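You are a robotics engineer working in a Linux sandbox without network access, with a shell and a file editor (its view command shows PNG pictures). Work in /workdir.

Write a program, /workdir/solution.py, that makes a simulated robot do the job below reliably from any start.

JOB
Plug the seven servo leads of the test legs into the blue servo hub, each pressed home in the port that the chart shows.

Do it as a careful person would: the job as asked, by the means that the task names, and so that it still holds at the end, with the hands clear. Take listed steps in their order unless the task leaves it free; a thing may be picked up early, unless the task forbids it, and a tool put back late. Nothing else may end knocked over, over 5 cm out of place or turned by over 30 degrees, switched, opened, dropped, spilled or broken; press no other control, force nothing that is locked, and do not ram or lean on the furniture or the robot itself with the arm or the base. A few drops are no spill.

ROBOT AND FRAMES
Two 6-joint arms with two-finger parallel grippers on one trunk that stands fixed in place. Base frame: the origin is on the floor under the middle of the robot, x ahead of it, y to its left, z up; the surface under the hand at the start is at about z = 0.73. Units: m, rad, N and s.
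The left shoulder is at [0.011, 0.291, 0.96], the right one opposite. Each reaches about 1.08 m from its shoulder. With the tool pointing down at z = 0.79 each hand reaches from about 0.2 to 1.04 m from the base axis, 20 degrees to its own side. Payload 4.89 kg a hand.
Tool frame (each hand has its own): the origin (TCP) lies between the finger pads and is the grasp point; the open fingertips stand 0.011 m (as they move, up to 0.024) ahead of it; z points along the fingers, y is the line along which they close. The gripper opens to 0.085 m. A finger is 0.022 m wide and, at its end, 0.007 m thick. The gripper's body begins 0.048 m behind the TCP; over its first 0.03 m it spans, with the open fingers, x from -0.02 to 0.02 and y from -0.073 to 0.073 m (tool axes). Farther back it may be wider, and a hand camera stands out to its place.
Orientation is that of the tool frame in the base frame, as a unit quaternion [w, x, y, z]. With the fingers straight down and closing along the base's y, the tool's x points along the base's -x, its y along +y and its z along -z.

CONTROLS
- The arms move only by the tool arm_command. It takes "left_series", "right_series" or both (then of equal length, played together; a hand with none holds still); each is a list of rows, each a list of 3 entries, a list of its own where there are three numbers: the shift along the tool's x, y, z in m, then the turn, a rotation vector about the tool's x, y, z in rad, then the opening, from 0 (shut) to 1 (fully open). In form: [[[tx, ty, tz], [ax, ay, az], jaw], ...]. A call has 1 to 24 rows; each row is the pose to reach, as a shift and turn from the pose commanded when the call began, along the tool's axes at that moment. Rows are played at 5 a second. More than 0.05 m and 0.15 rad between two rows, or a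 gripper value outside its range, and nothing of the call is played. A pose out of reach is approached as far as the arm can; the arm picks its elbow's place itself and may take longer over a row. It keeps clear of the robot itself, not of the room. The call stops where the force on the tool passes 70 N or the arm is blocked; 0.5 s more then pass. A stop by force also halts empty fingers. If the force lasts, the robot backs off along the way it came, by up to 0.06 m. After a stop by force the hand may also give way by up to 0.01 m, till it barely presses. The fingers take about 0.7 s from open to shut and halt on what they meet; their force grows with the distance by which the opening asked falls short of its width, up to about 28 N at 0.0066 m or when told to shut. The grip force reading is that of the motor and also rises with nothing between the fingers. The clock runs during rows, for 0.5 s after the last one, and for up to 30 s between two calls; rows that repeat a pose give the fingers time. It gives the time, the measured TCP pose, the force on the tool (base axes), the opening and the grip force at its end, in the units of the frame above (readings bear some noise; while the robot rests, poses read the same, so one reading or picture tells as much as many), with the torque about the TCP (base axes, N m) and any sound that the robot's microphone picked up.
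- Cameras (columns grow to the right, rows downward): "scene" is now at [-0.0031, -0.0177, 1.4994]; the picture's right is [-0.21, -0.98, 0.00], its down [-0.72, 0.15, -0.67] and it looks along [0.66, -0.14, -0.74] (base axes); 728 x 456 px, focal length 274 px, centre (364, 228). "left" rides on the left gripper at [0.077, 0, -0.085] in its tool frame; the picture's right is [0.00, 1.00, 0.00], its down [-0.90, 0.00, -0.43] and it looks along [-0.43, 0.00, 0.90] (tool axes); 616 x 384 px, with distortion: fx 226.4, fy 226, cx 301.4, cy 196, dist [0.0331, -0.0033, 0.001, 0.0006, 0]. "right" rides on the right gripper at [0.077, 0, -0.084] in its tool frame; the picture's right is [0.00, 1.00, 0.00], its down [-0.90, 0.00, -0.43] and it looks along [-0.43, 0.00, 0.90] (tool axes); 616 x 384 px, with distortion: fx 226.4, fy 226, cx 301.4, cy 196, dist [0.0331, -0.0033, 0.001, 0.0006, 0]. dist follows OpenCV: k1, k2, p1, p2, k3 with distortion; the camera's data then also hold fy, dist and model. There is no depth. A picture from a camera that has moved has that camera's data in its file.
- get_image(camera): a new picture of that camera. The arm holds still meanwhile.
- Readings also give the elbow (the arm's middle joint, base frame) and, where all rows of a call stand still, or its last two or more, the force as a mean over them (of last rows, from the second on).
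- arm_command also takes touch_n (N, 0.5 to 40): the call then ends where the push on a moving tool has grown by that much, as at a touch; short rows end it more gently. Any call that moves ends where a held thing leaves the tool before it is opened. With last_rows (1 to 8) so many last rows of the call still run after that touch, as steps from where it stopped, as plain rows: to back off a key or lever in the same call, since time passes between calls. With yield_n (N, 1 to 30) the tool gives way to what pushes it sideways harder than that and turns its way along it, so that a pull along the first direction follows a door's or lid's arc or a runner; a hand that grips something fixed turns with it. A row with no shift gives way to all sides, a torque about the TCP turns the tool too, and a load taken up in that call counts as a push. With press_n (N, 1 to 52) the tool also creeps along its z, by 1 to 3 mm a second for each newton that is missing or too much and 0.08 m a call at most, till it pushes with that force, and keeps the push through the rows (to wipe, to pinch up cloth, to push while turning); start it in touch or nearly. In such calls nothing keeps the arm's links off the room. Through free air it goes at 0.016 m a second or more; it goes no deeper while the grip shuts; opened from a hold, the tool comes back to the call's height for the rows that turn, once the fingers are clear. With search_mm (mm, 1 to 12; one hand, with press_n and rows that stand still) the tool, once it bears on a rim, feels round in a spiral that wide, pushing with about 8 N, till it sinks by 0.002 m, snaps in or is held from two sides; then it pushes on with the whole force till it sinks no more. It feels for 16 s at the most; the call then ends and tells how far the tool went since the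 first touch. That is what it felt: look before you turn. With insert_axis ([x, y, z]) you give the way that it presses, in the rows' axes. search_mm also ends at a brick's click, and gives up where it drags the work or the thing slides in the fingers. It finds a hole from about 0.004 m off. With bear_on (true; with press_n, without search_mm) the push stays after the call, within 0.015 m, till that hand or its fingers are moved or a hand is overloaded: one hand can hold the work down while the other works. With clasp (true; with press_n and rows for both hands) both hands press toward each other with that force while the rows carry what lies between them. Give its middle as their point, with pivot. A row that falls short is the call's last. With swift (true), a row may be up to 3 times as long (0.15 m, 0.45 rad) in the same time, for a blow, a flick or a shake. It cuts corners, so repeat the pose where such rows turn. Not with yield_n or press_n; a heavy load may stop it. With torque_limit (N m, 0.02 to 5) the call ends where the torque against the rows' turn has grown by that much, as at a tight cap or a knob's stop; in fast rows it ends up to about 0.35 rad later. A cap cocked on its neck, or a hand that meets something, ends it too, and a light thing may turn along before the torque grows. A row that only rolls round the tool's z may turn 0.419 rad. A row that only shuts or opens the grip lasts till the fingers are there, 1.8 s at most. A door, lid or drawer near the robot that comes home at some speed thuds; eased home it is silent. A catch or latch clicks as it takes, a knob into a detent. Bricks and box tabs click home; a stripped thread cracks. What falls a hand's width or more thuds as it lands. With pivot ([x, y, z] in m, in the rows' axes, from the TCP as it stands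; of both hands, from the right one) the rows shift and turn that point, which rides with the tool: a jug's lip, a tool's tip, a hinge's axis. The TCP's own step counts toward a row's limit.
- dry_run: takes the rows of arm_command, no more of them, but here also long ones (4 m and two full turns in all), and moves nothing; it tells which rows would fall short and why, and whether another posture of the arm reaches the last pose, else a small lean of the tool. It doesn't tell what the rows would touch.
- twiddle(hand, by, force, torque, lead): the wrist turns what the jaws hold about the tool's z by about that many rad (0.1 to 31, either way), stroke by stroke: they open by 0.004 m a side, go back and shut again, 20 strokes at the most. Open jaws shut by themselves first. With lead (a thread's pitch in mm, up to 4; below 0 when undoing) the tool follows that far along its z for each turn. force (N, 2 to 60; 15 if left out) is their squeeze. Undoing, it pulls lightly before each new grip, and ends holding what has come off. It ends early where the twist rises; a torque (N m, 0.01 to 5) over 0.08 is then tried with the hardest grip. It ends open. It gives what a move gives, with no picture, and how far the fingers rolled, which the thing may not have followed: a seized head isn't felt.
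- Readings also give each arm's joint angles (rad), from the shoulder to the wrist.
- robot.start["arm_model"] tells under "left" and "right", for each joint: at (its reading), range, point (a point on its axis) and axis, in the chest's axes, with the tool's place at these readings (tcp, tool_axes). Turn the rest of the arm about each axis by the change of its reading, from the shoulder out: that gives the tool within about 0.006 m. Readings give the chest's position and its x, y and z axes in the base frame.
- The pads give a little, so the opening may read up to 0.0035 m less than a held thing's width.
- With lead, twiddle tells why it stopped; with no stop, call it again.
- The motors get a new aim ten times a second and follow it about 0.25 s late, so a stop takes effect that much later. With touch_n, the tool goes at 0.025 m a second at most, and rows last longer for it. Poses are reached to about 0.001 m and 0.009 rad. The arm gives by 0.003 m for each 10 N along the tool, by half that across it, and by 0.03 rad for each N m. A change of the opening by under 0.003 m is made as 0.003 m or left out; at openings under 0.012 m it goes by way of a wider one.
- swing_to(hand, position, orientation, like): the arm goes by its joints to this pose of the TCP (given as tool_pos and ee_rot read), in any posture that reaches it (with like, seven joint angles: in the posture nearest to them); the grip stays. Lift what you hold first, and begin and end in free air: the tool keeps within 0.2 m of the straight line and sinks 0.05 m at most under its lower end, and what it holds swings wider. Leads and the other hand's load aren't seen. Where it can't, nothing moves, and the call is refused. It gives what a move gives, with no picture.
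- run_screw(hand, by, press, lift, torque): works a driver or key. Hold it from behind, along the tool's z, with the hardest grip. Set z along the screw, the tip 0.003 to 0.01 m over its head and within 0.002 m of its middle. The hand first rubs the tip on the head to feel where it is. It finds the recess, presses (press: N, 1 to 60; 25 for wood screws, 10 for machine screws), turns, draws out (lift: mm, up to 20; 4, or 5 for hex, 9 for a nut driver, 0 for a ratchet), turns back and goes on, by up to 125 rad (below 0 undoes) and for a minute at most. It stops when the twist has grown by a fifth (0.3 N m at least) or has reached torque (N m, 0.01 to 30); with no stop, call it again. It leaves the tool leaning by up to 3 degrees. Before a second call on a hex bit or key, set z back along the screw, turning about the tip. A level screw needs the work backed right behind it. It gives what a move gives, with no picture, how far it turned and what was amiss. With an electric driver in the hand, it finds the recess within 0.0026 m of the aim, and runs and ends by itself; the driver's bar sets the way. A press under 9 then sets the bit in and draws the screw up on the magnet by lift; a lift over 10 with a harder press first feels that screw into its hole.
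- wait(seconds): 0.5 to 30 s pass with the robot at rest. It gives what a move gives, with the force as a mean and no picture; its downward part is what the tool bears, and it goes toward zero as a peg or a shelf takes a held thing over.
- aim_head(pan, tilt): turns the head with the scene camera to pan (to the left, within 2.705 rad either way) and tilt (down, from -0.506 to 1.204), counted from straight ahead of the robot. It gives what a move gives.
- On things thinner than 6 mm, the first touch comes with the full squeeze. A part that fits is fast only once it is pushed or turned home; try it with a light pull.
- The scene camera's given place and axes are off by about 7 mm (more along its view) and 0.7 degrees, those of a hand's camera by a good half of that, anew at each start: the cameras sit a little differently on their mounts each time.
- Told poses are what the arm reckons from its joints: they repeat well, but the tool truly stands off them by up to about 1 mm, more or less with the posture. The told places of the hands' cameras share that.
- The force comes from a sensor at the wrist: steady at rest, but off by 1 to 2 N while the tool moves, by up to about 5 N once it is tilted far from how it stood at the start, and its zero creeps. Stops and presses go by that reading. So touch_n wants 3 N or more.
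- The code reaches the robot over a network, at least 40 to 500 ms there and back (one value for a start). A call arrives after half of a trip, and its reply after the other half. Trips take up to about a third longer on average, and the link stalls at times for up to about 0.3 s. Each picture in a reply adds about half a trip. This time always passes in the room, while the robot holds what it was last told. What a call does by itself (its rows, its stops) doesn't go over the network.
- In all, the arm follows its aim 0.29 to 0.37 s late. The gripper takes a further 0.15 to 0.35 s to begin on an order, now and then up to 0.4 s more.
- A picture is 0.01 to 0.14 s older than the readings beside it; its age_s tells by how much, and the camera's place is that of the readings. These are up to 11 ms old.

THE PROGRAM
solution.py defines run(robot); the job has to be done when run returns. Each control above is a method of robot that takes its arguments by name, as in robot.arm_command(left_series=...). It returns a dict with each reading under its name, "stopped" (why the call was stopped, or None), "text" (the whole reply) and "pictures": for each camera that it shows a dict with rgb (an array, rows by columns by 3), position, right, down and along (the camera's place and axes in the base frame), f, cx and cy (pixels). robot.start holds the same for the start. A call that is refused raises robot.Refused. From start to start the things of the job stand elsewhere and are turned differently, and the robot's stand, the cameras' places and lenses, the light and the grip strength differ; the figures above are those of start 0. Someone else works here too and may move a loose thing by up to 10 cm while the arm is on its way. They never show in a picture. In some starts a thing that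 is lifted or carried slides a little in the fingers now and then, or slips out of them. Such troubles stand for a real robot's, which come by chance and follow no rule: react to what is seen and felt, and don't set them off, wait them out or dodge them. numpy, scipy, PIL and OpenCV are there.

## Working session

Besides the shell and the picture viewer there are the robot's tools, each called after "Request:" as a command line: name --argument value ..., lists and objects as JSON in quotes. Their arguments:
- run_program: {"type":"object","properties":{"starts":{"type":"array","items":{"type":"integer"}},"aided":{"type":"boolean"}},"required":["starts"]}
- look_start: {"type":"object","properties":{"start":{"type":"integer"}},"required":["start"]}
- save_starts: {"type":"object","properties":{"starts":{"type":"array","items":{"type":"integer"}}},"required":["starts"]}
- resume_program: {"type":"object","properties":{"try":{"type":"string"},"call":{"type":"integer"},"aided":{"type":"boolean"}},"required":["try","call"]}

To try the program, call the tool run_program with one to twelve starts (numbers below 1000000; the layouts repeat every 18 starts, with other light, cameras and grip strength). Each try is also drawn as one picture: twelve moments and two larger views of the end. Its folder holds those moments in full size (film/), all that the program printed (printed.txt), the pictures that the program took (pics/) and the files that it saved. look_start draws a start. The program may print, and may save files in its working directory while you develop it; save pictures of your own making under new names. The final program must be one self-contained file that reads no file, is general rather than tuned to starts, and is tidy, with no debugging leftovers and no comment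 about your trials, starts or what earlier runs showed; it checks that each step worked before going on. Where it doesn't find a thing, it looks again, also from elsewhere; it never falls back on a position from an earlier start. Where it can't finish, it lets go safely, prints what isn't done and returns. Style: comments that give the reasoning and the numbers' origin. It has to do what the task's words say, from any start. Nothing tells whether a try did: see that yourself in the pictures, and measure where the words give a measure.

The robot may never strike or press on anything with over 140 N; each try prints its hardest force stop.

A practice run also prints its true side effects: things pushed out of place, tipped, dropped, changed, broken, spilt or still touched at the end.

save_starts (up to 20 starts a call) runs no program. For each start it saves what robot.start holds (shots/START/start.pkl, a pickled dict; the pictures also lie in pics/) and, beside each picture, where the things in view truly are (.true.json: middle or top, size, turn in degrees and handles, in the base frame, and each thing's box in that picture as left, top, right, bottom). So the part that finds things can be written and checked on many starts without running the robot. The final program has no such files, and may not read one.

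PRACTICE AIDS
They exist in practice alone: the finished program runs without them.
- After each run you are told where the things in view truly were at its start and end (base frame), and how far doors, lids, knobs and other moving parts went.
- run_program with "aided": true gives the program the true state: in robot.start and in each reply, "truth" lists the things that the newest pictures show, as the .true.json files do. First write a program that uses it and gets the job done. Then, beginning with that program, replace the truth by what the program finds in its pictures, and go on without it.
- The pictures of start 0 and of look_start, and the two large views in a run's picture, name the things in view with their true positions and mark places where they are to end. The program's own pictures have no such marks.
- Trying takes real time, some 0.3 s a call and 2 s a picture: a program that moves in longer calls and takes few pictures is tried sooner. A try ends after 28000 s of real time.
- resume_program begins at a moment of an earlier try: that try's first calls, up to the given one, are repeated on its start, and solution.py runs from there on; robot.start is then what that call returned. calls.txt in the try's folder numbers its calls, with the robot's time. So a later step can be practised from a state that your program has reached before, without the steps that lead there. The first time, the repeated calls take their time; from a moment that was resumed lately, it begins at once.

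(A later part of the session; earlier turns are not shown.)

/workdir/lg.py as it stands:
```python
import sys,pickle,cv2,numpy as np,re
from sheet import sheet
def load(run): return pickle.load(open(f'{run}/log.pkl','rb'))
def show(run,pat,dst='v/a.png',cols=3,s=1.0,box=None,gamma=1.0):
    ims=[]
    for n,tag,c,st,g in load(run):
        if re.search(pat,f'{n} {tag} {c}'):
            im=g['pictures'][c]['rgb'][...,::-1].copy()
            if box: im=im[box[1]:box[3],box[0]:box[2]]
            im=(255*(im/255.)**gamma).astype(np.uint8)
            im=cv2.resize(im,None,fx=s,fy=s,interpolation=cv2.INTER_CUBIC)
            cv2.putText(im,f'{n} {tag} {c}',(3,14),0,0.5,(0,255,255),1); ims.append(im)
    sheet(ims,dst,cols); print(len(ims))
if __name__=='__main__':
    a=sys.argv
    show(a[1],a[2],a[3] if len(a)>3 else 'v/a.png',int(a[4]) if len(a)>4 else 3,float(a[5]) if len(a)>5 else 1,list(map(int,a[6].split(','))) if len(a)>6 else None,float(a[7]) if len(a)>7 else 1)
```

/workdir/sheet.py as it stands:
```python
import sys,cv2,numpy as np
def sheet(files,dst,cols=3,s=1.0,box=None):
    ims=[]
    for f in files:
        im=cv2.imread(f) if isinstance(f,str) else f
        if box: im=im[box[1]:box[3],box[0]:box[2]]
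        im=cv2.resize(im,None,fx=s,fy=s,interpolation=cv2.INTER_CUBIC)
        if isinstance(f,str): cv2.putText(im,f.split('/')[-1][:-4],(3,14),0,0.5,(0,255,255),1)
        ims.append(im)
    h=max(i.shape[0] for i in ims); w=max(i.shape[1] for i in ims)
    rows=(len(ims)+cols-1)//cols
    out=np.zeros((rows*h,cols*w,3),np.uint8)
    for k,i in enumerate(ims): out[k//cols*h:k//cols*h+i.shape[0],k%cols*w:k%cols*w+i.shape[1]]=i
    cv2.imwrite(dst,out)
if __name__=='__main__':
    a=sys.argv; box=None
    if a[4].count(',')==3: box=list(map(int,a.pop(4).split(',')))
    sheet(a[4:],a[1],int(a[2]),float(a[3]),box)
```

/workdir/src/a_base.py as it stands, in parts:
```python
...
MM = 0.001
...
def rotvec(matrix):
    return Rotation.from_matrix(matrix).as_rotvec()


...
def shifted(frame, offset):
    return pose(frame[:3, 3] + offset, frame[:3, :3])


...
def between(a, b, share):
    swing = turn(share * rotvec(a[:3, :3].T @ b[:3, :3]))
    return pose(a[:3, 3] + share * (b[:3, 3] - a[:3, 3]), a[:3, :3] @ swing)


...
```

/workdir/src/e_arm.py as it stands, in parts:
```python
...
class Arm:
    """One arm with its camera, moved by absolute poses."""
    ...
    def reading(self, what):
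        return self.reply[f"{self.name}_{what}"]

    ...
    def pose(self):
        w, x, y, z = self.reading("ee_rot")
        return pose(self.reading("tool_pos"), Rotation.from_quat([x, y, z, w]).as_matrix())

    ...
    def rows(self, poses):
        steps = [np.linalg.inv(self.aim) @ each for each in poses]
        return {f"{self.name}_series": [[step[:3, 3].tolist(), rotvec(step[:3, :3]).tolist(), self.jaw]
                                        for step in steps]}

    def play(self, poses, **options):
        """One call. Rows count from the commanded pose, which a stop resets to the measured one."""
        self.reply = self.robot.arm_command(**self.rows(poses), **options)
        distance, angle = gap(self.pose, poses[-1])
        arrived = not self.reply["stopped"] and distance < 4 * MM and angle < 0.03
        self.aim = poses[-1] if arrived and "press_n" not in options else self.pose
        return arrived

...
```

Request:
run_program --starts '[1]' --aided true

```text
start 1: the program crashed; ended at 313 s after 178 calls; force stops 0; side effects: none; picture: runs/009_start1/film.png
truly, at the start (base frame, m): red lead middle [0.661, 0.186, 0.761]; red plug middle [0.531, 0.322, 0.735], turned 96.0 degrees; yellow lead middle [0.661, 0.155, 0.747]; yellow plug middle [0.549, 0.244, 0.735], turned 86.0 degrees; blue lead middle [0.619, 0.116, 0.735]; blue plug middle [0.491, 0.186, 0.735], turned 96.0 degrees; white lead middle [0.668, -0.035, 0.781]; white plug middle [0.635, 0.003, 0.735], turned -6.0 degrees; green lead middle [0.624, -0.111, 0.735]; green plug middle [0.495, -0.153, 0.735], turned 88.0 degrees; orange lead middle [0.633, -0.147, 0.747]; orange plug middle [0.497, -0.214, 0.735], turned 85.0 degrees; purple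 lead middle [0.66, -0.174, 0.759]; purple plug middle [0.511, -0.288, 0.735], turned 97.0 degrees; port chart middle [0.79, 0.302, 0.815], turned -90.0 degrees; mini servo middle [0.584, -0.46, 0.749], turned -78.0 degrees
truly, at the end (base frame, m): red lead middle [0.624, 0.161, 0.76]; red plug middle [0.465, 0.225, 0.739], turned 140.0 degrees; yellow lead middle [0.605, 0.035, 0.778]; yellow plug middle [0.556, -0.056, 0.771], turned 90.0 degrees; blue lead middle [0.636, 0.077, 0.784]; blue plug middle [0.556, 0.084, 0.77], turned 90.0 degrees; white lead middle [0.631, -0.028, 0.814]; white plug middle [0.557, -0.027, 0.771], turned 90.0 degrees; green lead middle [0.621, -0.036, 0.777]; green plug middle [0.556, 0.027, 0.771], turned 90.0 degrees; orange lead middle [0.64, -0.104, 0.774]; orange plug middle [0.556, -0.084, 0.77], turned 91.0 degrees; purple lead middle [0.652, -0.074, 0.785]; purple plug middle [0.556, 0.0, 0.771], turned 90.0 degrees; mini servo middle [0.526, -0.46, 0.749], turned -99.0 degrees; mini servo middle [0.584, -0.46, 0.749], turned -78.0 degrees
 commanded pose now lies on the row's line, as far along as the tool got
push -4 shoulder-port [-4.2657  0.1818  8.3503] tilt [-0.1064  0.4515  0.0525] [-0.5 -0.5  0.4]
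    no snap [0.553, 0.056, 0.778] yaw 90.0 tilt 2
   #154 heard None stop stopped in row 10 (left hand): the force on the tool changed by as much as was asked; the commanded pose now lies on the row's line, as far along as the tool got
push 4 shoulder-port [4.1805 0.5538 8.3964] tilt [ 0.0874 -0.5264 -0.116 ] [1.5 0.3 1.3]
    no snap [0.561, 0.056, 0.779] yaw 90.0 tilt 1
STOPPED red no way in
[0.561, 0.055, 0.781] yaw 90.0 tilt 2 0.0148
   #160 heard thud stop None
#161 blue lies [0.491, 0.186, 0.735] yaw 96.0 tilt 90
blue near [0.491, 0.186, 0.735] yaw 96.0 tilt 90
   #165 heard None stop stopped in row 6 (left hand): the force on the tool changed by as much as was asked; the commanded pose now lies on the row's line, as far along as the tool got
touch at [ 0.0507 -0.6079 -1.3357] [-1.1, -1.9, 1.0] [-0.8, -1.8, 2.0]
grip 0.0148 [-1.4, -2.1, -0.3] [ 0.0507 -0.6079  0.5643]
blue gripped [0.491, 0.185, 0.736] yaw 96.0 tilt 90
#170 blue staged [0.557, 0.084, 0.814] yaw 90.0 tilt 0 expected [0.5562 0.0838 0.8142] [1.8, -0.2, 0.0] 0.0148
#172 blue hover [0.557, 0.084, 0.782] yaw 90.0 tilt 0 expected [0.5563 0.0839 0.7814] [1.7, -0.3, 0.3]
   #173 heard snap stop stopped in row 16 (left hand): the force on the tool changed by as much as was asked; the commanded pose now lies on the row's line, as far along as the tool got
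push 0 shoulder-port [-1.174   0.2724  0.0986] tilt [ 0.1292 -0.754  -0.2229] [-1.5  0.2  1.5]
aim-pose [0. 0. 0.]
#174 blue home [0.556, 0.084, 0.77] yaw 90.0 tilt 0
opened [1.8, 0.0, 0.6] 0.0195
blue released [0.556, 0.084, 0.77] yaw 90.0 tilt 0
Traceback (most recent call last):
  File "solution.py", line 323, in run
    try: job(robot)
         ~~~^^^^^^^
  File "solution.py", line 403, in job
    last.move(shifted(last.aim,[-0.02,0,0.1]),park(last))
    ~~~~~~~~~^^^^^^^^^^^^^^^^^^^^^^^^^^^^^^^^^^^^^^^^^^^^
  File "solution.py", line 295, in move
    raise Stopped(self.reply["stopped"] or "the pose is out of reach %s" % (gap(self.pose, part[-1]),))
<run_path>.Stopped: the pose is out of reach (np.float64(0.004388621651498377), np.float64(0.014696673920377958))
```

```bash
cd /workdir; sed 's/the force on the tool changed by as much as was asked/touch/' runs/009_start1/printed.txt | cut -c1-170 | grep -v "lies\|near\|gripped" | head -50
```

```text
hub 0.6809251308441162 [ 0.562 -0.004  0.76 ]
left hub [ 0.5569 -0.0004  0.7606] 0.09595514002787633 32 0.09549174098521007 [-0.0007 -0.0023  0.0017  0.0085  0.0126 -0.0069]
hub 0.7326205968856812 [ 0.556 -0.006  0.76 ]
right hub [ 0.5564 -0.0009  0.7608] 0.02576521991169506 31 0.08246907261899139 [ 0.0039 -0.0009  0.0009 -0.0022  0.0055  0.001 ]
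touch at [ 0.5079  0.2493 -1.1064] [-0.8, 0.5, 1.0] [-0.9, 0.8, 1.1]
grip 0.0148 [-0.6, 0.8, 0.5] [-0.0921  0.2493  1.4936]
#35 white staged [0.557, -0.029, 0.83] yaw 90.0 tilt 1 expected [ 0.556  -0.0291  0.8303] [1.2, 0.2, 2.0] 0.0148
#37 white hover [0.556, -0.029, 0.782] yaw 90.0 tilt 1 expected [ 0.5559 -0.0289  0.7822] [0.6, 0.2, 2.7]
push 0 shoulder-port [-1.0286  0.8851  0.1249] tilt [-0.467  -0.6423 -0.0438] [0.7 0.2 0.9]
aim-pose [0. 0. 0.]
#39 white home [0.556, -0.028, 0.77] yaw 90.0 tilt 1
opened [0.6, 0.1, 3.0] 0.0195
white released [0.556, -0.028, 0.77] yaw 90.0 tilt 0
touch at [ 0.4711 -1.1298 -1.3064] [-1.7, 0.9, -1.7] [-1.7, 0.3, -0.9]
grip 0.0148 [-1.7, 0.9, -1.5] [ 0.2711 -1.2298  0.6936]
#54 green staged [0.556, 0.027, 0.813] yaw 90.0 tilt 3 expected [0.5558 0.0271 0.8145] [0.2, -0.1, 2.3] 0.0148
#56 green hover [0.556, 0.027, 0.78] yaw 90.0 tilt 3 expected [0.556  0.0271 0.7815] [0.5, 0.0, 2.4]
push 0 shoulder-port [-0.1324  0.7796  1.4351] tilt [-0.1922 -0.564   0.1949] [1.4 0.1 1.1]
aim-pose [0. 0. 0.]
#58 green home [0.557, 0.028, 0.77] yaw 90.0 tilt 2
opened [0.5, 0.1, 2.4] 0.0195
green released [0.556, 0.028, 0.771] yaw 90.0 tilt 1
touch at [ 0.883  -0.6912 -1.0064] [-1.9, 0.4, -1.7] [-2.6, 0.4, -0.7]
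grip 0.0152 [-1.9, 0.5, -1.8] [ 0.683  -0.6912  1.2936]
#73 purple staged [0.558, -0.001, 0.815] yaw 90.0 tilt 2 expected [ 0.5567 -0.0014  0.8156] [0.0, -0.1, 2.5] 0.0148
#75 purple hover [0.557, -0.002, 0.783] yaw 90.0 tilt 2 expected [ 0.5566 -0.0015  0.7832] [0.3, -0.2, 2.3]
push 0 shoulder-port [-0.2867  0.5912  0.8068] tilt [-0.4674 -0.686  -0.0421] [0.8 3.1 1.2]
aim-pose [0. 0. 0.]
#77 purple home [0.557, 0.0, 0.77] yaw 90.0 tilt 2
opened [-0.4, 1.4, 1.5] 0.0195
purple released [0.556, 0.0, 0.771] yaw 90.0 tilt 1
touch at [ 0.101  -0.6603 -1.4357] [-0.2, -2.0, 0.7] [-1.0, -2.1, 1.9]
grip 0.0148 [-1.1, -2.2, 1.0] [-0.099  -0.2603  0.7643]
#93 yellow staged [0.556, -0.056, 0.815] yaw 90.0 tilt 1 expected [ 0.5551 -0.0561  0.8145] [1.0, -0.4, 0.5] 0.0148
#95 yellow hover [0.556, -0.056, 0.782] yaw 90.0 tilt 1 expected [ 0.5553 -0.0561  0.7819] [1.4, 0.1, 0.2]
push 0 shoulder-port [-1.8764  0.4503  4.6171] tilt [-0.4852 -0.6058 -0.2289] [-2.  -0.3  2.2]
    no snap [0.556, -0.056, 0.775] yaw 90.0 tilt 0
push -2 shoulder-port [-1.3518  0.1178 -0.0029] tilt [-0.      0.0117  0.096 ] [ 2.5 -2.4 -6.3]
aim-pose [0. 0. 0.]
#101 yellow home [0.556, -0.056, 0.771] yaw 90.0 tilt 1
opened [1.7, -0.4, 0.5] 0.0195
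yellow released [0.556, -0.056, 0.771] yaw 90.0 tilt 1
touch at [-1.599  -0.8603 -1.2064] [-1.9, 0.4, -1.8] [-1.7, 0.8, -1.1]
grip 0.0148 [-2.1, 0.3, -2.2] [-1.599  -0.9603  0.6936]
#116 orange staged [0.557, -0.085, 0.814] yaw 91.0 tilt 0 expected [ 0.5562 -0.0848  0.8147] [0.4, -0.4, 2.2] 0.0148
#118 orange hover [0.557, -0.085, 0.782] yaw 91.0 tilt 0 expected [ 0.5562 -0.0846  0.7819] [0.8, -0.1, 2.6]
push 0 shoulder-port [-0.9861  0.6502  0.3897] tilt [-0.0195 -0.5998 -0.2298] [-2.2  0.1  0.9]
aim-pose [0. 0. 0.]
#120 orange home [0.556, -0.084, 0.77] yaw 91.0 tilt 0
opened [0.1, -1.4, 4.5] 0.0195
```

```bash
cd /workdir; sed 's/the force on the tool changed by as much as was asked.*/touch/' runs/009_start1/printed.txt | cut -c1-170 | awk '/red lies/,/blue lies/'; grep -n "yellow hover" -A8 runs/009_start1/printed.txt | cut -c1-170; python3 lg.py runs/009_start1 ' left (left|right)|red (sta|hov)|green sta|yellow sta'; ls runs/009_start1/film
```

```text
#126 red lies [0.531, 0.322, 0.735] yaw 96.0 tilt 90
red near [0.531, 0.322, 0.735] yaw 96.0 tilt 90
   #130 heard None stop stopped in row 6 (left hand): touch
touch at [ 0.5507 -1.1079 -1.2357] [-0.3, -0.7, 0.6] [-0.2, -2.0, 2.6]
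grip 0.0148 [-1.4, -1.5, 1.0] [ 0.4507 -1.3079  0.8643]
red gripped [0.531, 0.321, 0.736] yaw 96.0 tilt 90
#135 red staged [0.558, 0.056, 0.815] yaw 91.0 tilt 1 expected [0.5574 0.0556 0.8153] [1.5, 0.5, 0.6] 0.0148
#137 red hover [0.558, 0.056, 0.782] yaw 91.0 tilt 1 expected [0.5572 0.0558 0.7822] [2.0, -0.6, 0.5]
   #138 heard None stop stopped in row 12 (left hand): touch
push 0 shoulder-port [0.0844 0.1433 6.2208] tilt [ 0.3238 -0.3146 -0.3907] [-1.3  0.4 -0.5]
    no snap [0.557, 0.056, 0.776] yaw 91.0 tilt 3
   #142 heard None stop stopped in row 11 (left hand): touch
push -2 shoulder-port [-1.3803  0.3356  8.6926] tilt [ 0.0435  0.0468 -0.0101] [ 1.6 -0.3  0.9]
    no snap [0.556, 0.056, 0.779] yaw 90.0 tilt 1
   #146 heard None stop stopped in row 10 (left hand): touch
push 2 shoulder-port [ 2.2325 -0.6178  8.5586] tilt [-0.0866 -0.4208  0.3079] [0.4 0.6 1.7]
    no snap [0.56, 0.055, 0.779] yaw 90.0 tilt 1
   #150 heard None stop stopped in row 11 (left hand): touch
push -4 shoulder-port [-4.2657  0.1818  8.3503] tilt [-0.1064  0.4515  0.0525] [-0.5 -0.5  0.4]
    no snap [0.553, 0.056, 0.778] yaw 90.0 tilt 2
   #154 heard None stop stopped in row 10 (left hand): touch
push 4 shoulder-port [4.1805 0.5538 8.3964] tilt [ 0.0874 -0.5264 -0.116 ] [1.5 0.3 1.3]
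    no snap [0.561, 0.056, 0.779] yaw 90.0 tilt 1
STOPPED red no way in
[0.561, 0.055, 0.781] yaw 90.0 tilt 2 0.0148
   #160 heard thud stop None
#161 blue lies [0.491, 0.186, 0.735] yaw 96.0 tilt 90
54:#95 yellow hover [0.556, -0.056, 0.782] yaw 90.0 tilt 1 expected [ 0.5553 -0.0561  0.7819] [1.4, 0.1, 0.2]
55-   #96 heard None stop stopped in row 13 (left hand): the force on the tool changed by as much as was asked; the commanded pose now lies on the row's line, as far alon
56-push 0 shoulder-port [-1.8764  0.4503  4.6171] tilt [-0.4852 -0.6058 -0.2289] [-2.  -0.3  2.2]
57-    no snap [0.556, -0.056, 0.775] yaw 90.0 tilt 0
58-   #100 heard snap stop stopped in row 14 (left hand): the force on the tool changed by as much as was asked; the commanded pose now lies on the row's line, as far alo
59-push -2 shoulder-port [-1.3518  0.1178 -0.0029] tilt [-0.      0.0117  0.096 ] [ 2.5 -2.4 -6.3]
60-aim-pose [0. 0. 0.]
61-#101 yellow home [0.556, -0.056, 0.771] yaw 90.0 tilt 1
62-opened [1.7, -0.4, 0.5] 0.0195
15
00_0s.png
01_21s.png
02_41s.png
03_66s.png
04_89s.png
05_116s.png
06_140s.png
07_167s.png
08_197s.png
09_234s.png
10_277s.png
11_313s.png
```

View /workdir/v/a.png

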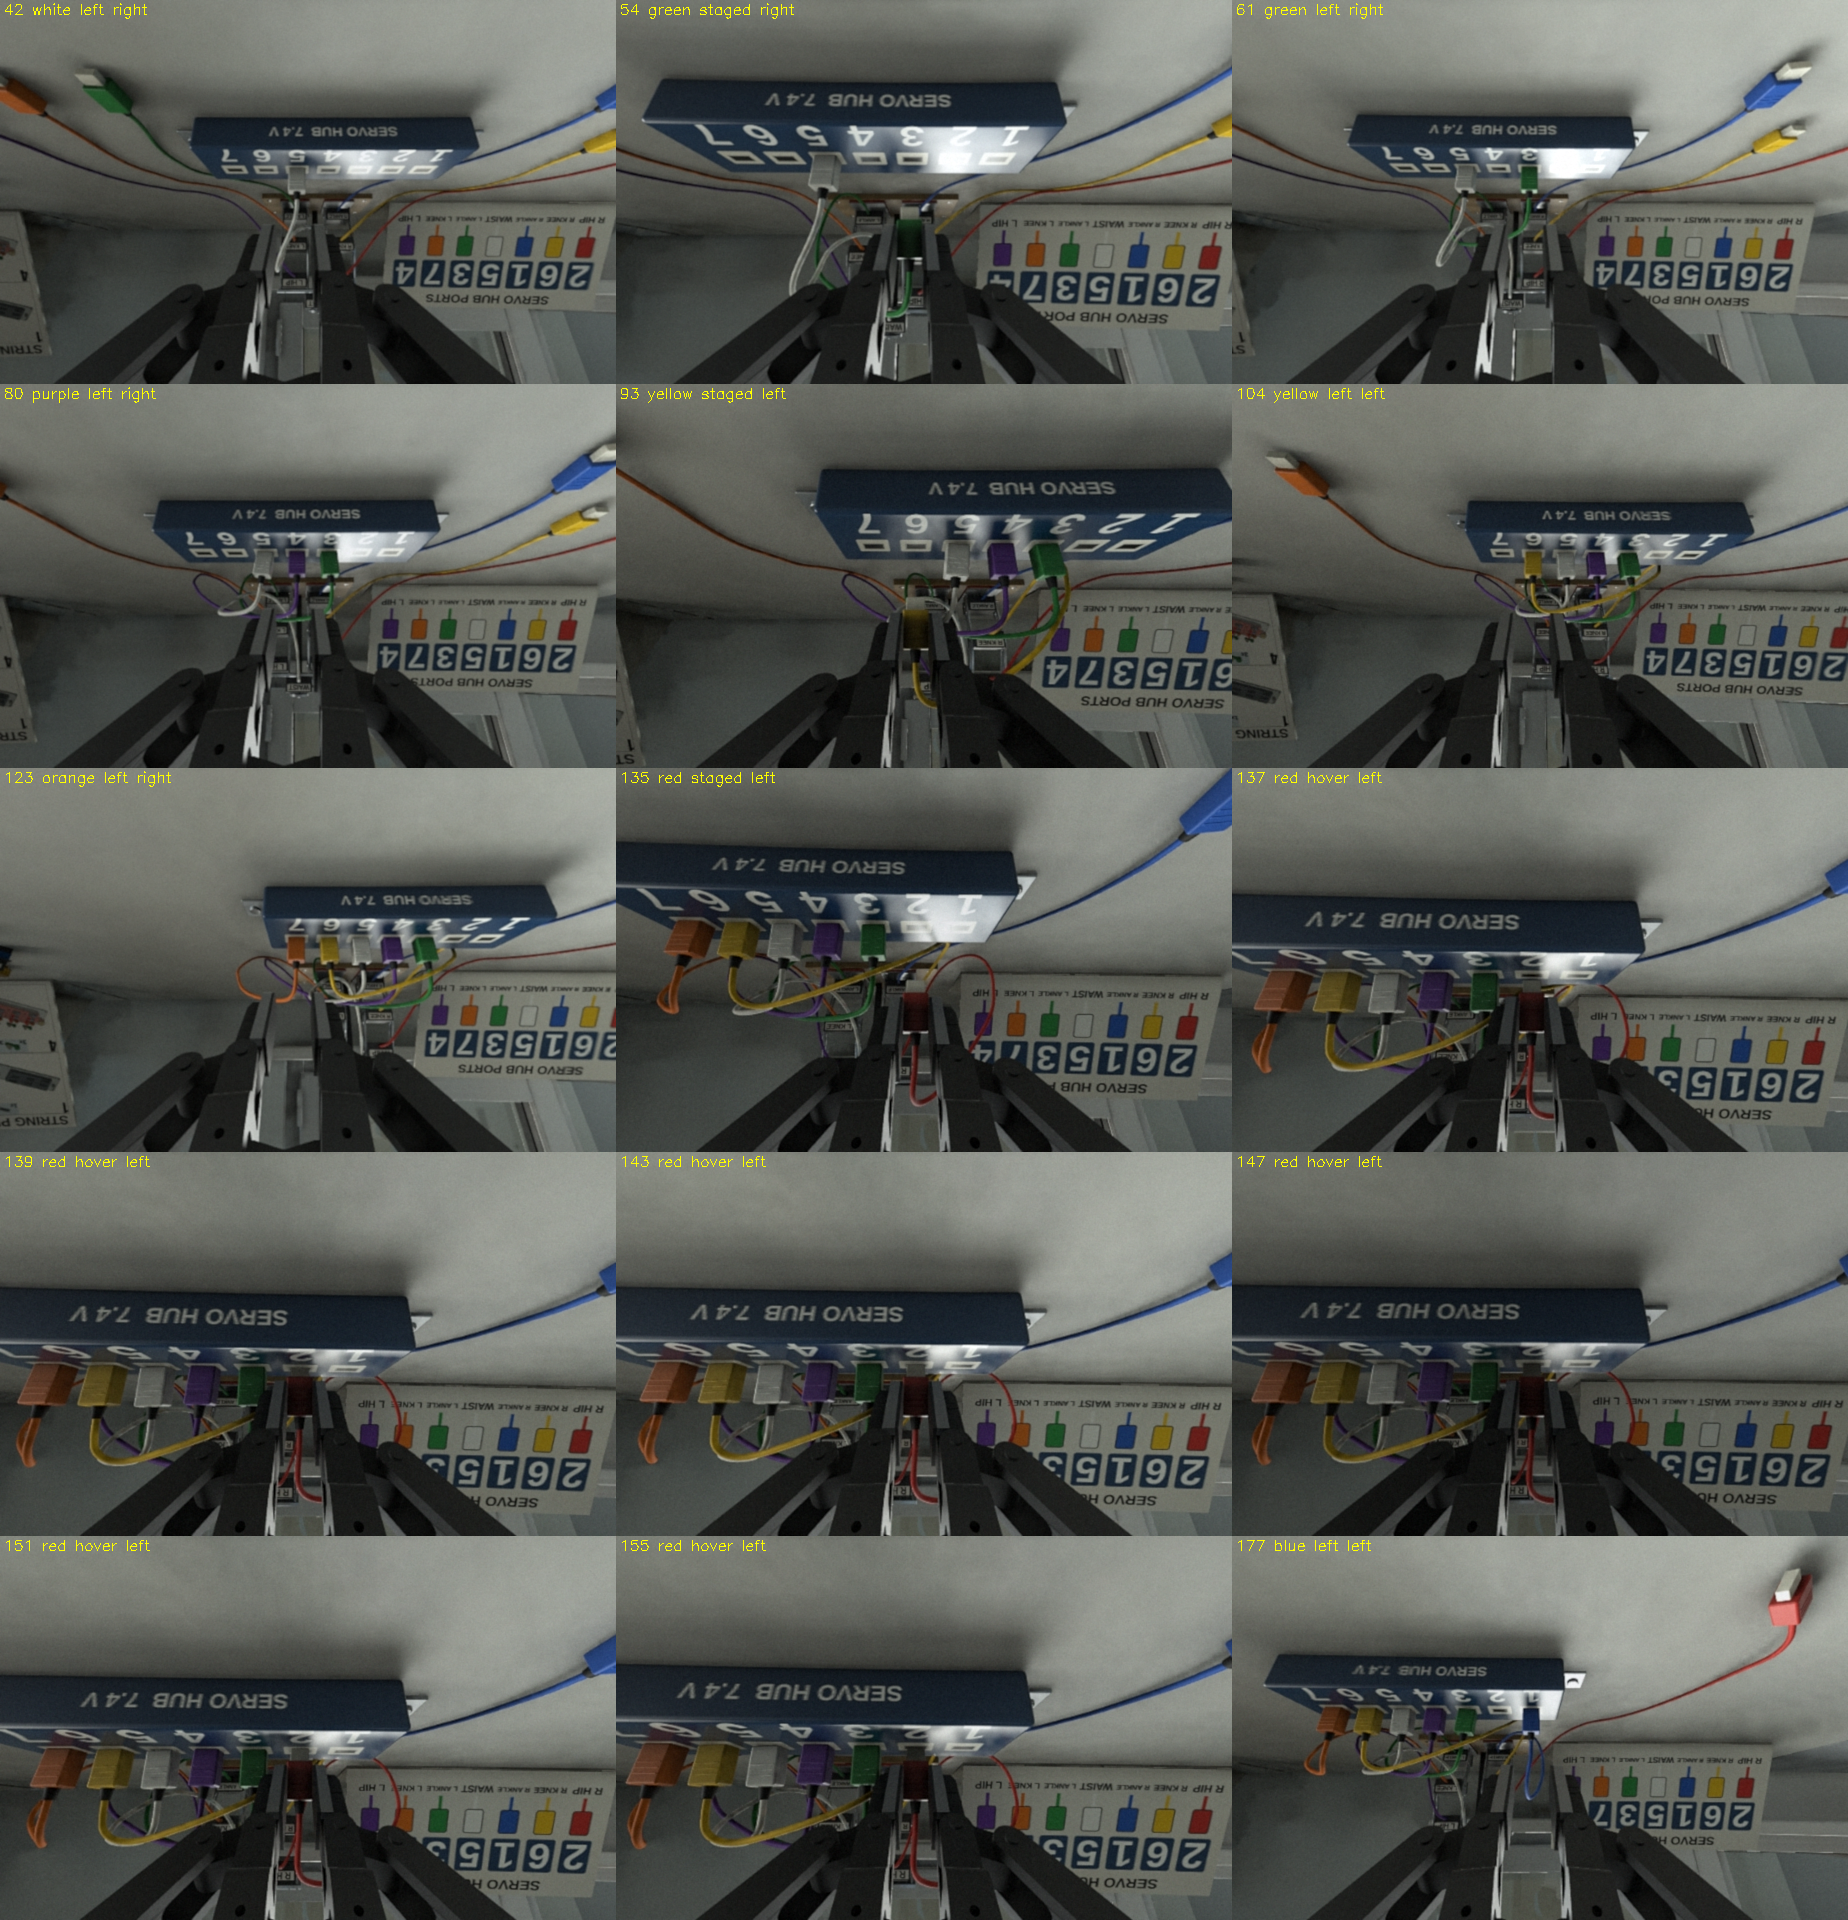

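```bash
cd /workdir; cat > dev_x.py <<'E'

np.set_printoptions(precision=2,suppress=True,linewidth=200)
def run(robot):
    a=Arm(robot,'left'); a.jaw=0
    p0=a.pose
    a.reply=robot.wait(seconds=0.5); f0=np.array(a.reading('wrist_force')); t0=np.array(a.reading('torque'))
    for k in range(4,31,2):
        g=shifted(p0,[0,0,-k*MM]); a.reply=robot.arm_command(**a.rows([g,g,g])); a.aim=g
        print(k,(a.pose[:3,3]-p0[:3,3])*1000,np.degrees(rotvec(a.pose[:3,:3]@p0[:3,:3].T)),np.array(a.reading('wrist_force'))-f0,np.array(a.reading('torque'))-t0,a.opening,a.reply.get('heard'),a.reply['stopped'])
        if a.reading('wrist_force')[2]-f0[2]>40: break
    g=robot.get_image(camera='left'); print([t for t in g['truth'] if t['name']=='red plug'])
E
cat src/a_base.py src/b_hub.py src/e_arm.py dev_x.py > solution.py
```

```text
(no output)
```

Request:
resume_program --try "009_start1" --call 136 --aided true

```text
start 1: the program ran to its end; ended at 268 s after 16 calls; force stops 0; side effects: wr right hip plug is still touched; wr right knee lead is still touched; picture: runs/010_start1/film.png
truly, at the start (base frame, m): red lead middle [0.661, 0.186, 0.761]; red plug middle [0.531, 0.322, 0.735], turned 96.0 degrees; yellow lead middle [0.661, 0.155, 0.747]; yellow plug middle [0.549, 0.244, 0.735], turned 86.0 degrees; blue lead middle [0.619, 0.116, 0.735]; blue plug middle [0.491, 0.186, 0.735], turned 96.0 degrees; white lead middle [0.668, -0.035, 0.781]; white plug middle [0.635, 0.003, 0.735], turned -6.0 degrees; green lead middle [0.624, -0.111, 0.735]; green plug middle [0.495, -0.153, 0.735], turned 88.0 degrees; orange lead middle [0.633, -0.147, 0.747]; orange plug middle [0.497, -0.214, 0.735], turned 85.0 degrees; purple lead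 middle [0.66, -0.174, 0.759]; purple plug middle [0.511, -0.288, 0.735], turned 97.0 degrees; port chart middle [0.79, 0.302, 0.815], turned -90.0 degrees; mini servo middle [0.584, -0.46, 0.749], turned -78.0 degrees
truly, at the end (base frame, m): red lead middle [0.646, 0.088, 0.795]; red plug middle [0.556, 0.055, 0.778], turned 91.0 degrees; yellow lead middle [0.606, 0.037, 0.777]; yellow plug middle [0.556, -0.055, 0.771], turned 90.0 degrees; blue lead middle [0.619, 0.116, 0.735]; blue plug middle [0.491, 0.186, 0.735], turned 96.0 degrees; white lead middle [0.631, -0.027, 0.814]; white plug middle [0.557, -0.027, 0.771], turned 90.0 degrees; green lead middle [0.621, -0.034, 0.779]; green plug middle [0.556, 0.028, 0.771], turned 89.0 degrees; orange lead middle [0.64, -0.104, 0.774]; orange plug middle [0.556, -0.084, 0.77], turned 91.0 degrees; purple lead middle [0.652, -0.074, 0.785]; purple plug middle [0.556, 0.0, 0.771], turned 90.0 degrees; mini servo middle [0.526, -0.46, 0.749], turned -99.0 degrees; mini servo middle [0.584, -0.46, 0.749], turned -78.0 degrees
4 [ 0.2  0.3 -3.5] [ 0.   -0.11 -0.  ] [-0.5  0.1  1.6] [-0.02 -0.07 -0.02] 0.0148 None None
6 [ 0.   0.3 -3.6] [-0.04 -0.26  0.11] [-1.3  0.6  4.7] [-0.01 -0.2  -0.02] 0.0148 None None
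8 [-0.2  0.2 -3.7] [-0.04 -0.62  0.11] [-1.5  1.3  9.4] [-0.02 -0.26 -0.02] 0.0148 None None
10 [-0.3  0.2 -3.8] [-0.15 -0.87  0.06] [-1.7  1.4 14.3] [ 0.02 -0.36  0.02] 0.0148 None None
12 [-0.6  0.  -3.9] [-0.04 -1.02  0.11] [-4.5  1.7 19.2] [ 0.06 -0.39  0.03] 0.0148 None None
14 [-0.7 -0.1 -4. ] [-0.08 -1.23  0.21] [-4.7  2.3 23.3] [ 0.06 -0.46  0.02] 0.0148 None None
16 [-0.8 -0.2 -4.2] [-0.19 -1.64  0.17] [-5.2  2.8 27.7] [ 0.05 -0.51  0.02] 0.0148 None None
18 [-1.  -0.2 -4.3] [-0.23 -1.9   0.28] [-5.6  3.  31.7] [ 0.05 -0.66  0.04] 0.0148 None None
20 [-1.2 -0.2 -5.3] [-0.28 -2.11  0.38] [-5.4  3.6 34.2] [ 0.03 -0.66  0.03] 0.0148 None None
22 [-1.7  0.  -6.5] [-0.28 -2.26  0.38] [-5.9  4.4 35.9] [ 0.01 -0.67  0.01] 0.0148 None None
24 [-1.8 -0.2 -8.5] [-0.17 -2.26  0.43] [-8.4  4.9 36.5] [ 0.03 -0.64  0.15] 0.0148 None None
26 [-1.5 -0.4 -9.7] [-0.17 -2.26  0.43] [-7.   3.6 35.9] [ 0.04 -0.68  0.04] 0.0148 None None
28 [ -1.6  -0.5 -11.1] [-0.27 -2.51  0.38] [-5.7  5.5 38.1] [-0.09 -0.84 -0.04] 0.0148 None None
30 [ -1.4  -0.2 -12.5] [-0.44 -2.72  0.19] [-4.   3.3 40.2] [-0.15 -0.77 -0.09] 0.0148 None None
[{'name': 'red plug', 'centre': [0.556, 0.055, 0.778], 'size': [0.015, 0.011, 0.037], 'yaw': 91.0, 'tilt': 7, 'foot_top_z': [0.759, 0.797]}]
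```

```bash
cd /workdir; cat > dev_x.py <<'E'

np.set_printoptions(precision=2,suppress=True,linewidth=200)
def run(robot):
    a=Arm(robot,'left'); a.jaw=0
    p0=a.pose
    for dx,dy in [(0,0),(-0.7,0),(-1.4,0),(-2.1,0),(-2.8,0),(-3.5,0),(-1.4,0.7),(-1.4,1.4),(-1.4,-0.7),(-1.4,-1.4),(-1.4,0)]:
        s=shifted(p0,[dx*MM,dy*MM,0])
        a.play([shifted(s,[0,0,0.003])]+[s]*3); f0=np.array(a.reading('wrist_force')); t0=np.array(a.reading('torque')); q=(a.pose[:3,3]-p0[:3,3])*1000
        out=[]
        for d in (8,):
            g=shifted(s,[0,0,-d*MM]); a.reply=robot.arm_command(**a.rows([between(a.aim,g,0.3),between(a.aim,g,0.6),g,g,g])); a.aim=g
            out+=[(a.pose[:3,3]-p0[:3,3])*1000,np.array(a.reading('wrist_force'))-f0,np.array(a.reading('torque'))-t0]
        print((dx,dy),q,*out,a.reply.get('heard'),a.reply['stopped'])
        a.play([s]*2)
    g=robot.get_image(camera='left'); print([t for t in g['truth'] if t['name']=='red plug'])
E
cat src/a_base.py src/b_hub.py src/e_arm.py dev_x.py > solution.py
```

```text
(no output)
```

Request:
resume_program --try "009_start1" --call 136 --aided true

```text
start 1: the program ran to its end; ended at 299 s after 34 calls; force stops 0; side effects: wr right hip plug is still touched; picture: runs/011_start1/film.png
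truly, at the start (base frame, m): red lead middle [0.661, 0.186, 0.761]; red plug middle [0.531, 0.322, 0.735], turned 96.0 degrees; yellow lead middle [0.661, 0.155, 0.747]; yellow plug middle [0.549, 0.244, 0.735], turned 86.0 degrees; blue lead middle [0.619, 0.116, 0.735]; blue plug middle [0.491, 0.186, 0.735], turned 96.0 degrees; white lead middle [0.668, -0.035, 0.781]; white plug middle [0.635, 0.003, 0.735], turned -6.0 degrees; green lead middle [0.624, -0.111, 0.735]; green plug middle [0.495, -0.153, 0.735], turned 88.0 degrees; orange lead middle [0.633, -0.147, 0.747]; orange plug middle [0.497, -0.214, 0.735], turned 85.0 degrees; purple lead middle [0.66, -0.174, 0.759]; purple plug middle [0.511, -0.288, 0.735], turned 97.0 degrees; port chart middle [0.79, 0.302, 0.815], turned -90.0 degrees; mini servo middle [0.584, -0.46, 0.749], turned -78.0 degrees
truly, at the end (base frame, m): red lead middle [0.647, 0.089, 0.796]; red plug middle [0.556, 0.056, 0.782], turned 90.0 degrees; yellow lead middle [0.606, 0.035, 0.777]; yellow plug middle [0.556, -0.055, 0.771], turned 90.0 degrees; blue lead middle [0.619, 0.116, 0.735]; blue plug middle [0.491, 0.186, 0.735], turned 96.0 degrees; white lead middle [0.631, -0.027, 0.814]; white plug middle [0.557, -0.027, 0.771], turned 90.0 degrees; green lead middle [0.62, -0.032, 0.779]; green plug middle [0.556, 0.028, 0.771], turned 89.0 degrees; orange lead middle [0.64, -0.104, 0.774]; orange plug middle [0.556, -0.084, 0.77], turned 91.0 degrees; purple lead middle [0.652, -0.074, 0.785]; purple plug middle [0.556, 0.0, 0.771], turned 90.0 degrees; mini servo middle [0.526, -0.46, 0.749], turned -99.0 degrees; mini servo middle [0.584, -0.46, 0.749], turned -78.0 degrees
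(0, 0) [0.  0.  0.1] [-0.6  0.1 -5.6] [-3.1  1.3  7. ] [-0.08  0.11 -0.06] None None
(-0.7, 0) [-0.4  0.2 -0.1] [-0.8 -0.1 -5.8] [-0.7  0.3  6.7] [0.07 0.   0.05] None None
(-1.4, 0) [-0.8  0.1 -0.1] [-0.9  0.1 -5.6] [-0.3  0.9  6.7] [-0.03  0.09 -0.02] None None
(-2.1, 0) [-2.   0.1 -0.2] [-1.2 -0.1 -5.8] [0.  0.3 5.7] [ 0.02 -0.13  0.02] None None
(-2.8, 0) [-2.6 -0.2 -0.1] [-2.  -0.3 -5.5] [0.9 0.8 5.6] [-0.04 -0.06 -0.03] None None
(-3.5, 0) [-2.8 -0.4  0. ] [-2.4 -0.2 -5.8] [ 2.1 -2.1  5.6] [-0.01 -0.19  0.04] None None
(-1.4, 0.7) [-0.9  0.8 -0.2] [-1.7  0.4 -5.9] [-0.8 -0.8  6.1] [0.13 0.   0.12] None None
(-1.4, 1.4) [-1.2  1.4 -0.1] [-1.7  1.2 -5.4] [-1.7 -0.1  5.5] [ 0.   -0.09  0.  ] None None
(-1.4, -0.7) [-0.9 -0.6 -0.1] [-1.7 -0.7 -5.3] [-1.9  1.3  6.2] [ 0.02 -0.2   0.03] None None
(-1.4, -1.4) [-1.7 -1.4 -0.4] [-1.7 -1.4 -5. ] [-2.5  2.4  7.7] [-0.04 -0.19 -0.02] None None
(-1.4, 0) [-1.4 -0.2 -0.1] [-1.6 -0.3 -5.7] [-1.1 -0.2  4.6] [ 0.07 -0.14  0.06] None None
[{'name': 'red plug', 'centre': [0.556, 0.056, 0.782], 'size': [0.015, 0.011, 0.037], 'yaw': 90.0, 'tilt': 0, 'foot_top_z': [0.764, 0.801]}]
```

```bash
cd /workdir; cat > dev_x.py <<'E'

np.set_printoptions(precision=2,suppress=True,linewidth=200)
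def run(robot):
    a=Arm(robot,'left'); a.jaw=0
    p0=a.pose
    a.play([shifted(p0,[-1.6*MM,0,0])]*3); f0=np.array(a.reading('wrist_force')); t0=np.array(a.reading('torque'))
    for k in list(range(4,27,2))+[16,13,12,11,10,9,8,7,6,5,4]:
        g=shifted(p0,[-1.6*MM,0,-k*MM]); a.reply=robot.arm_command(**a.rows([g,g,g])); a.aim=g
        print(k,(a.pose[:3,3]-p0[:3,3])*1000,np.degrees(rotvec(a.pose[:3,:3]@p0[:3,:3].T)),np.array(a.reading('wrist_force'))-f0,np.array(a.reading('torque'))-t0,a.opening,a.reply.get('heard'),a.reply['stopped'])
    g=robot.get_image(camera='left'); print([t for t in g['truth'] if t['name']=='red plug'])
E
cat src/a_base.py src/b_hub.py src/e_arm.py dev_x.py > solution.py
```

```text
(no output)
```

Request:
resume_program --try "009_start1" --call 136 --aided true

```text
start 1: the program ran to its end; ended at 281 s after 25 calls; force stops 0; side effects: wr right hip plug is still touched; picture: runs/012_start1/film.png
truly, at the start (base frame, m): red lead middle [0.661, 0.186, 0.761]; red plug middle [0.531, 0.322, 0.735], turned 96.0 degrees; yellow lead middle [0.661, 0.155, 0.747]; yellow plug middle [0.549, 0.244, 0.735], turned 86.0 degrees; blue lead middle [0.619, 0.116, 0.735]; blue plug middle [0.491, 0.186, 0.735], turned 96.0 degrees; white lead middle [0.668, -0.035, 0.781]; white plug middle [0.635, 0.003, 0.735], turned -6.0 degrees; green lead middle [0.624, -0.111, 0.735]; green plug middle [0.495, -0.153, 0.735], turned 88.0 degrees; orange lead middle [0.633, -0.147, 0.747]; orange plug middle [0.497, -0.214, 0.735], turned 85.0 degrees; purple lead middle [0.66, -0.174, 0.759]; purple plug middle [0.511, -0.288, 0.735], turned 97.0 degrees; port chart middle [0.79, 0.302, 0.815], turned -90.0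 degrees; mini servo middle [0.584, -0.46, 0.749], turned -78.0 degrees
truly, at the end (base frame, m): red lead middle [0.648, 0.089, 0.795]; red plug middle [0.556, 0.056, 0.778], turned 91.0 degrees; yellow lead middle [0.606, 0.036, 0.777]; yellow plug middle [0.556, -0.055, 0.771], turned 90.0 degrees; blue lead middle [0.619, 0.116, 0.735]; blue plug middle [0.491, 0.186, 0.735], turned 96.0 degrees; white lead middle [0.631, -0.027, 0.814]; white plug middle [0.557, -0.027, 0.771], turned 90.0 degrees; green lead middle [0.621, -0.033, 0.779]; green plug middle [0.556, 0.028, 0.771], turned 89.0 degrees; orange lead middle [0.64, -0.104, 0.774]; orange plug middle [0.556, -0.084, 0.77], turned 91.0 degrees; purple lead middle [0.652, -0.074, 0.785]; purple plug middle [0.556, 0.0, 0.771], turned 90.0 degrees; mini servo middle [0.526, -0.46, 0.749], turned -99.0 degrees; mini servo middle [0.584, -0.46, 0.749], turned -78.0 degrees
4 [-1.7  0.3 -3.7] [ 0.   -0.11 -0.  ] [-0.6  0.1  1.4] [-0.03 -0.01 -0.03] 0.0148 None None
6 [-1.5  0.  -4.5] [ 0.06 -0.15  0.15] [-0.8  0.1  3.1] [-0.01 -0.09 -0.02] 0.0148 None None
8 [-1.8  0.  -5.4] [ 0.   -0.36  0.  ] [-0.6  0.5  6.3] [-0.01 -0.13 -0.02] 0.0148 None None
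10 [-2.   0.1 -5.6] [-0.09 -0.62  0.21] [-1.1  1.9 12.2] [-0.05 -0.2  -0.05] 0.0148 None None
12 [-2.  -0.1 -7.4] [-0.09 -0.62  0.21] [-1.   0.2 12.5] [ 0.11 -0.21  0.1 ] 0.0148 None None
14 [-2.   0.  -8.1] [-0.04 -0.87  0.11] [-1.   0.8 14.6] [ 0.07 -0.24  0.07] 0.0148 None None
16 [ -1.6  -0.2 -11.6] [-0.04 -0.51  0.11] [-2.2  0.6 11.5] [ 0.02 -0.02  0.05] 0.0148 snap None
18 [ -1.8  -0.2 -11.8] [-0.15 -0.87  0.06] [-0.7  1.2 14.3] [ 0.03 -0.13  0.05] 0.0148 None None
20 [ -1.8  -0.2 -11.9] [-0.08 -0.98  0.21] [-3.5  1.5 19.1] [ 0.05 -0.12  0.07] 0.0148 None None
22 [ -2.   -0.2 -12.1] [-0.08 -1.23  0.21] [-4.   2.1 23.7] [ 0.03 -0.25  0.05] 0.0148 None None
24 [ -2.3  -0.1 -12.5] [-0.19 -1.6   0.17] [-4.2  2.4 28.5] [ 0.04 -0.3   0.05] 0.0148 None None
26 [ -2.4  -0.1 -12.7] [-0.23 -1.9   0.28] [-4.7  3.1 32.4] [ 0.01 -0.44  0.03] 0.0148 None None
16 [ -1.8  -0.1 -12.2] [-0.15 -0.62  0.06] [-0.4  1.1  9.5] [-0.04 -0.16 -0.01] 0.0148 None None
13 [ -1.8  -0.1 -11.9] [ 0.   -0.26  0.  ] [ 0.9 -0.2  3.5] [-0.04 -0.13  0.01] 0.0148 None None
12 [ -1.7  -0.1 -11.8] [ 0.   -0.11 -0.  ] [ 1.  -0.5  0.4] [-0.01 -0.02  0.03] 0.0148 None None
11 [ -1.5  -0.1 -11.6] [-0.11  0.11 -0.04] [-0.2 -0.9 -3.6] [0.01 0.05 0.05] 0.0148 None None
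10 [ -1.3  -0.1 -11.4] [-0.    0.36 -0.  ] [-1.2 -0.8 -6.8] [-0.01  0.2   0.02] 0.0148 None None
9 [ -1.3   0.  -10.9] [-0.    0.36 -0.  ] [-1.6 -0.6 -6.8] [-0.01  0.23  0.02] 0.0148 None None
8 [-1.   0.3 -9.4] [-0.    0.36 -0.  ] [-1.5  0.1 -6.9] [-0.07  0.24 -0.05] 0.0148 None None
7 [-1.2 -0.2 -8.8] [-0.    0.36 -0.  ] [-1.5 -0.2 -6.9] [-0.06  0.3  -0.03] 0.0148 None None
6 [-1.4 -0.2 -4.4] [-0.04 -0.26  0.11] [-0.9 -0.3  1.9] [-0.04  0.02 -0.03] 0.0148 pop None
5 [-1.4 -0.3 -4.4] [ 0.   -0.26  0.  ] [ 0.3 -0.1  2.6] [-0.01  0.03 -0.01] 0.0148 None None
4 [-1.4 -0.3 -4.2] [ 0.   -0.11 -0.  ] [ 0.9 -0.4  0.5] [0.   0.04 0.  ] 0.0148 None None
[{'name': 'red plug', 'centre': [0.556, 0.056, 0.778], 'size': [0.015, 0.011, 0.037], 'yaw': 91.0, 'tilt': 1, 'foot_top_z': [0.759, 0.797]}]
```

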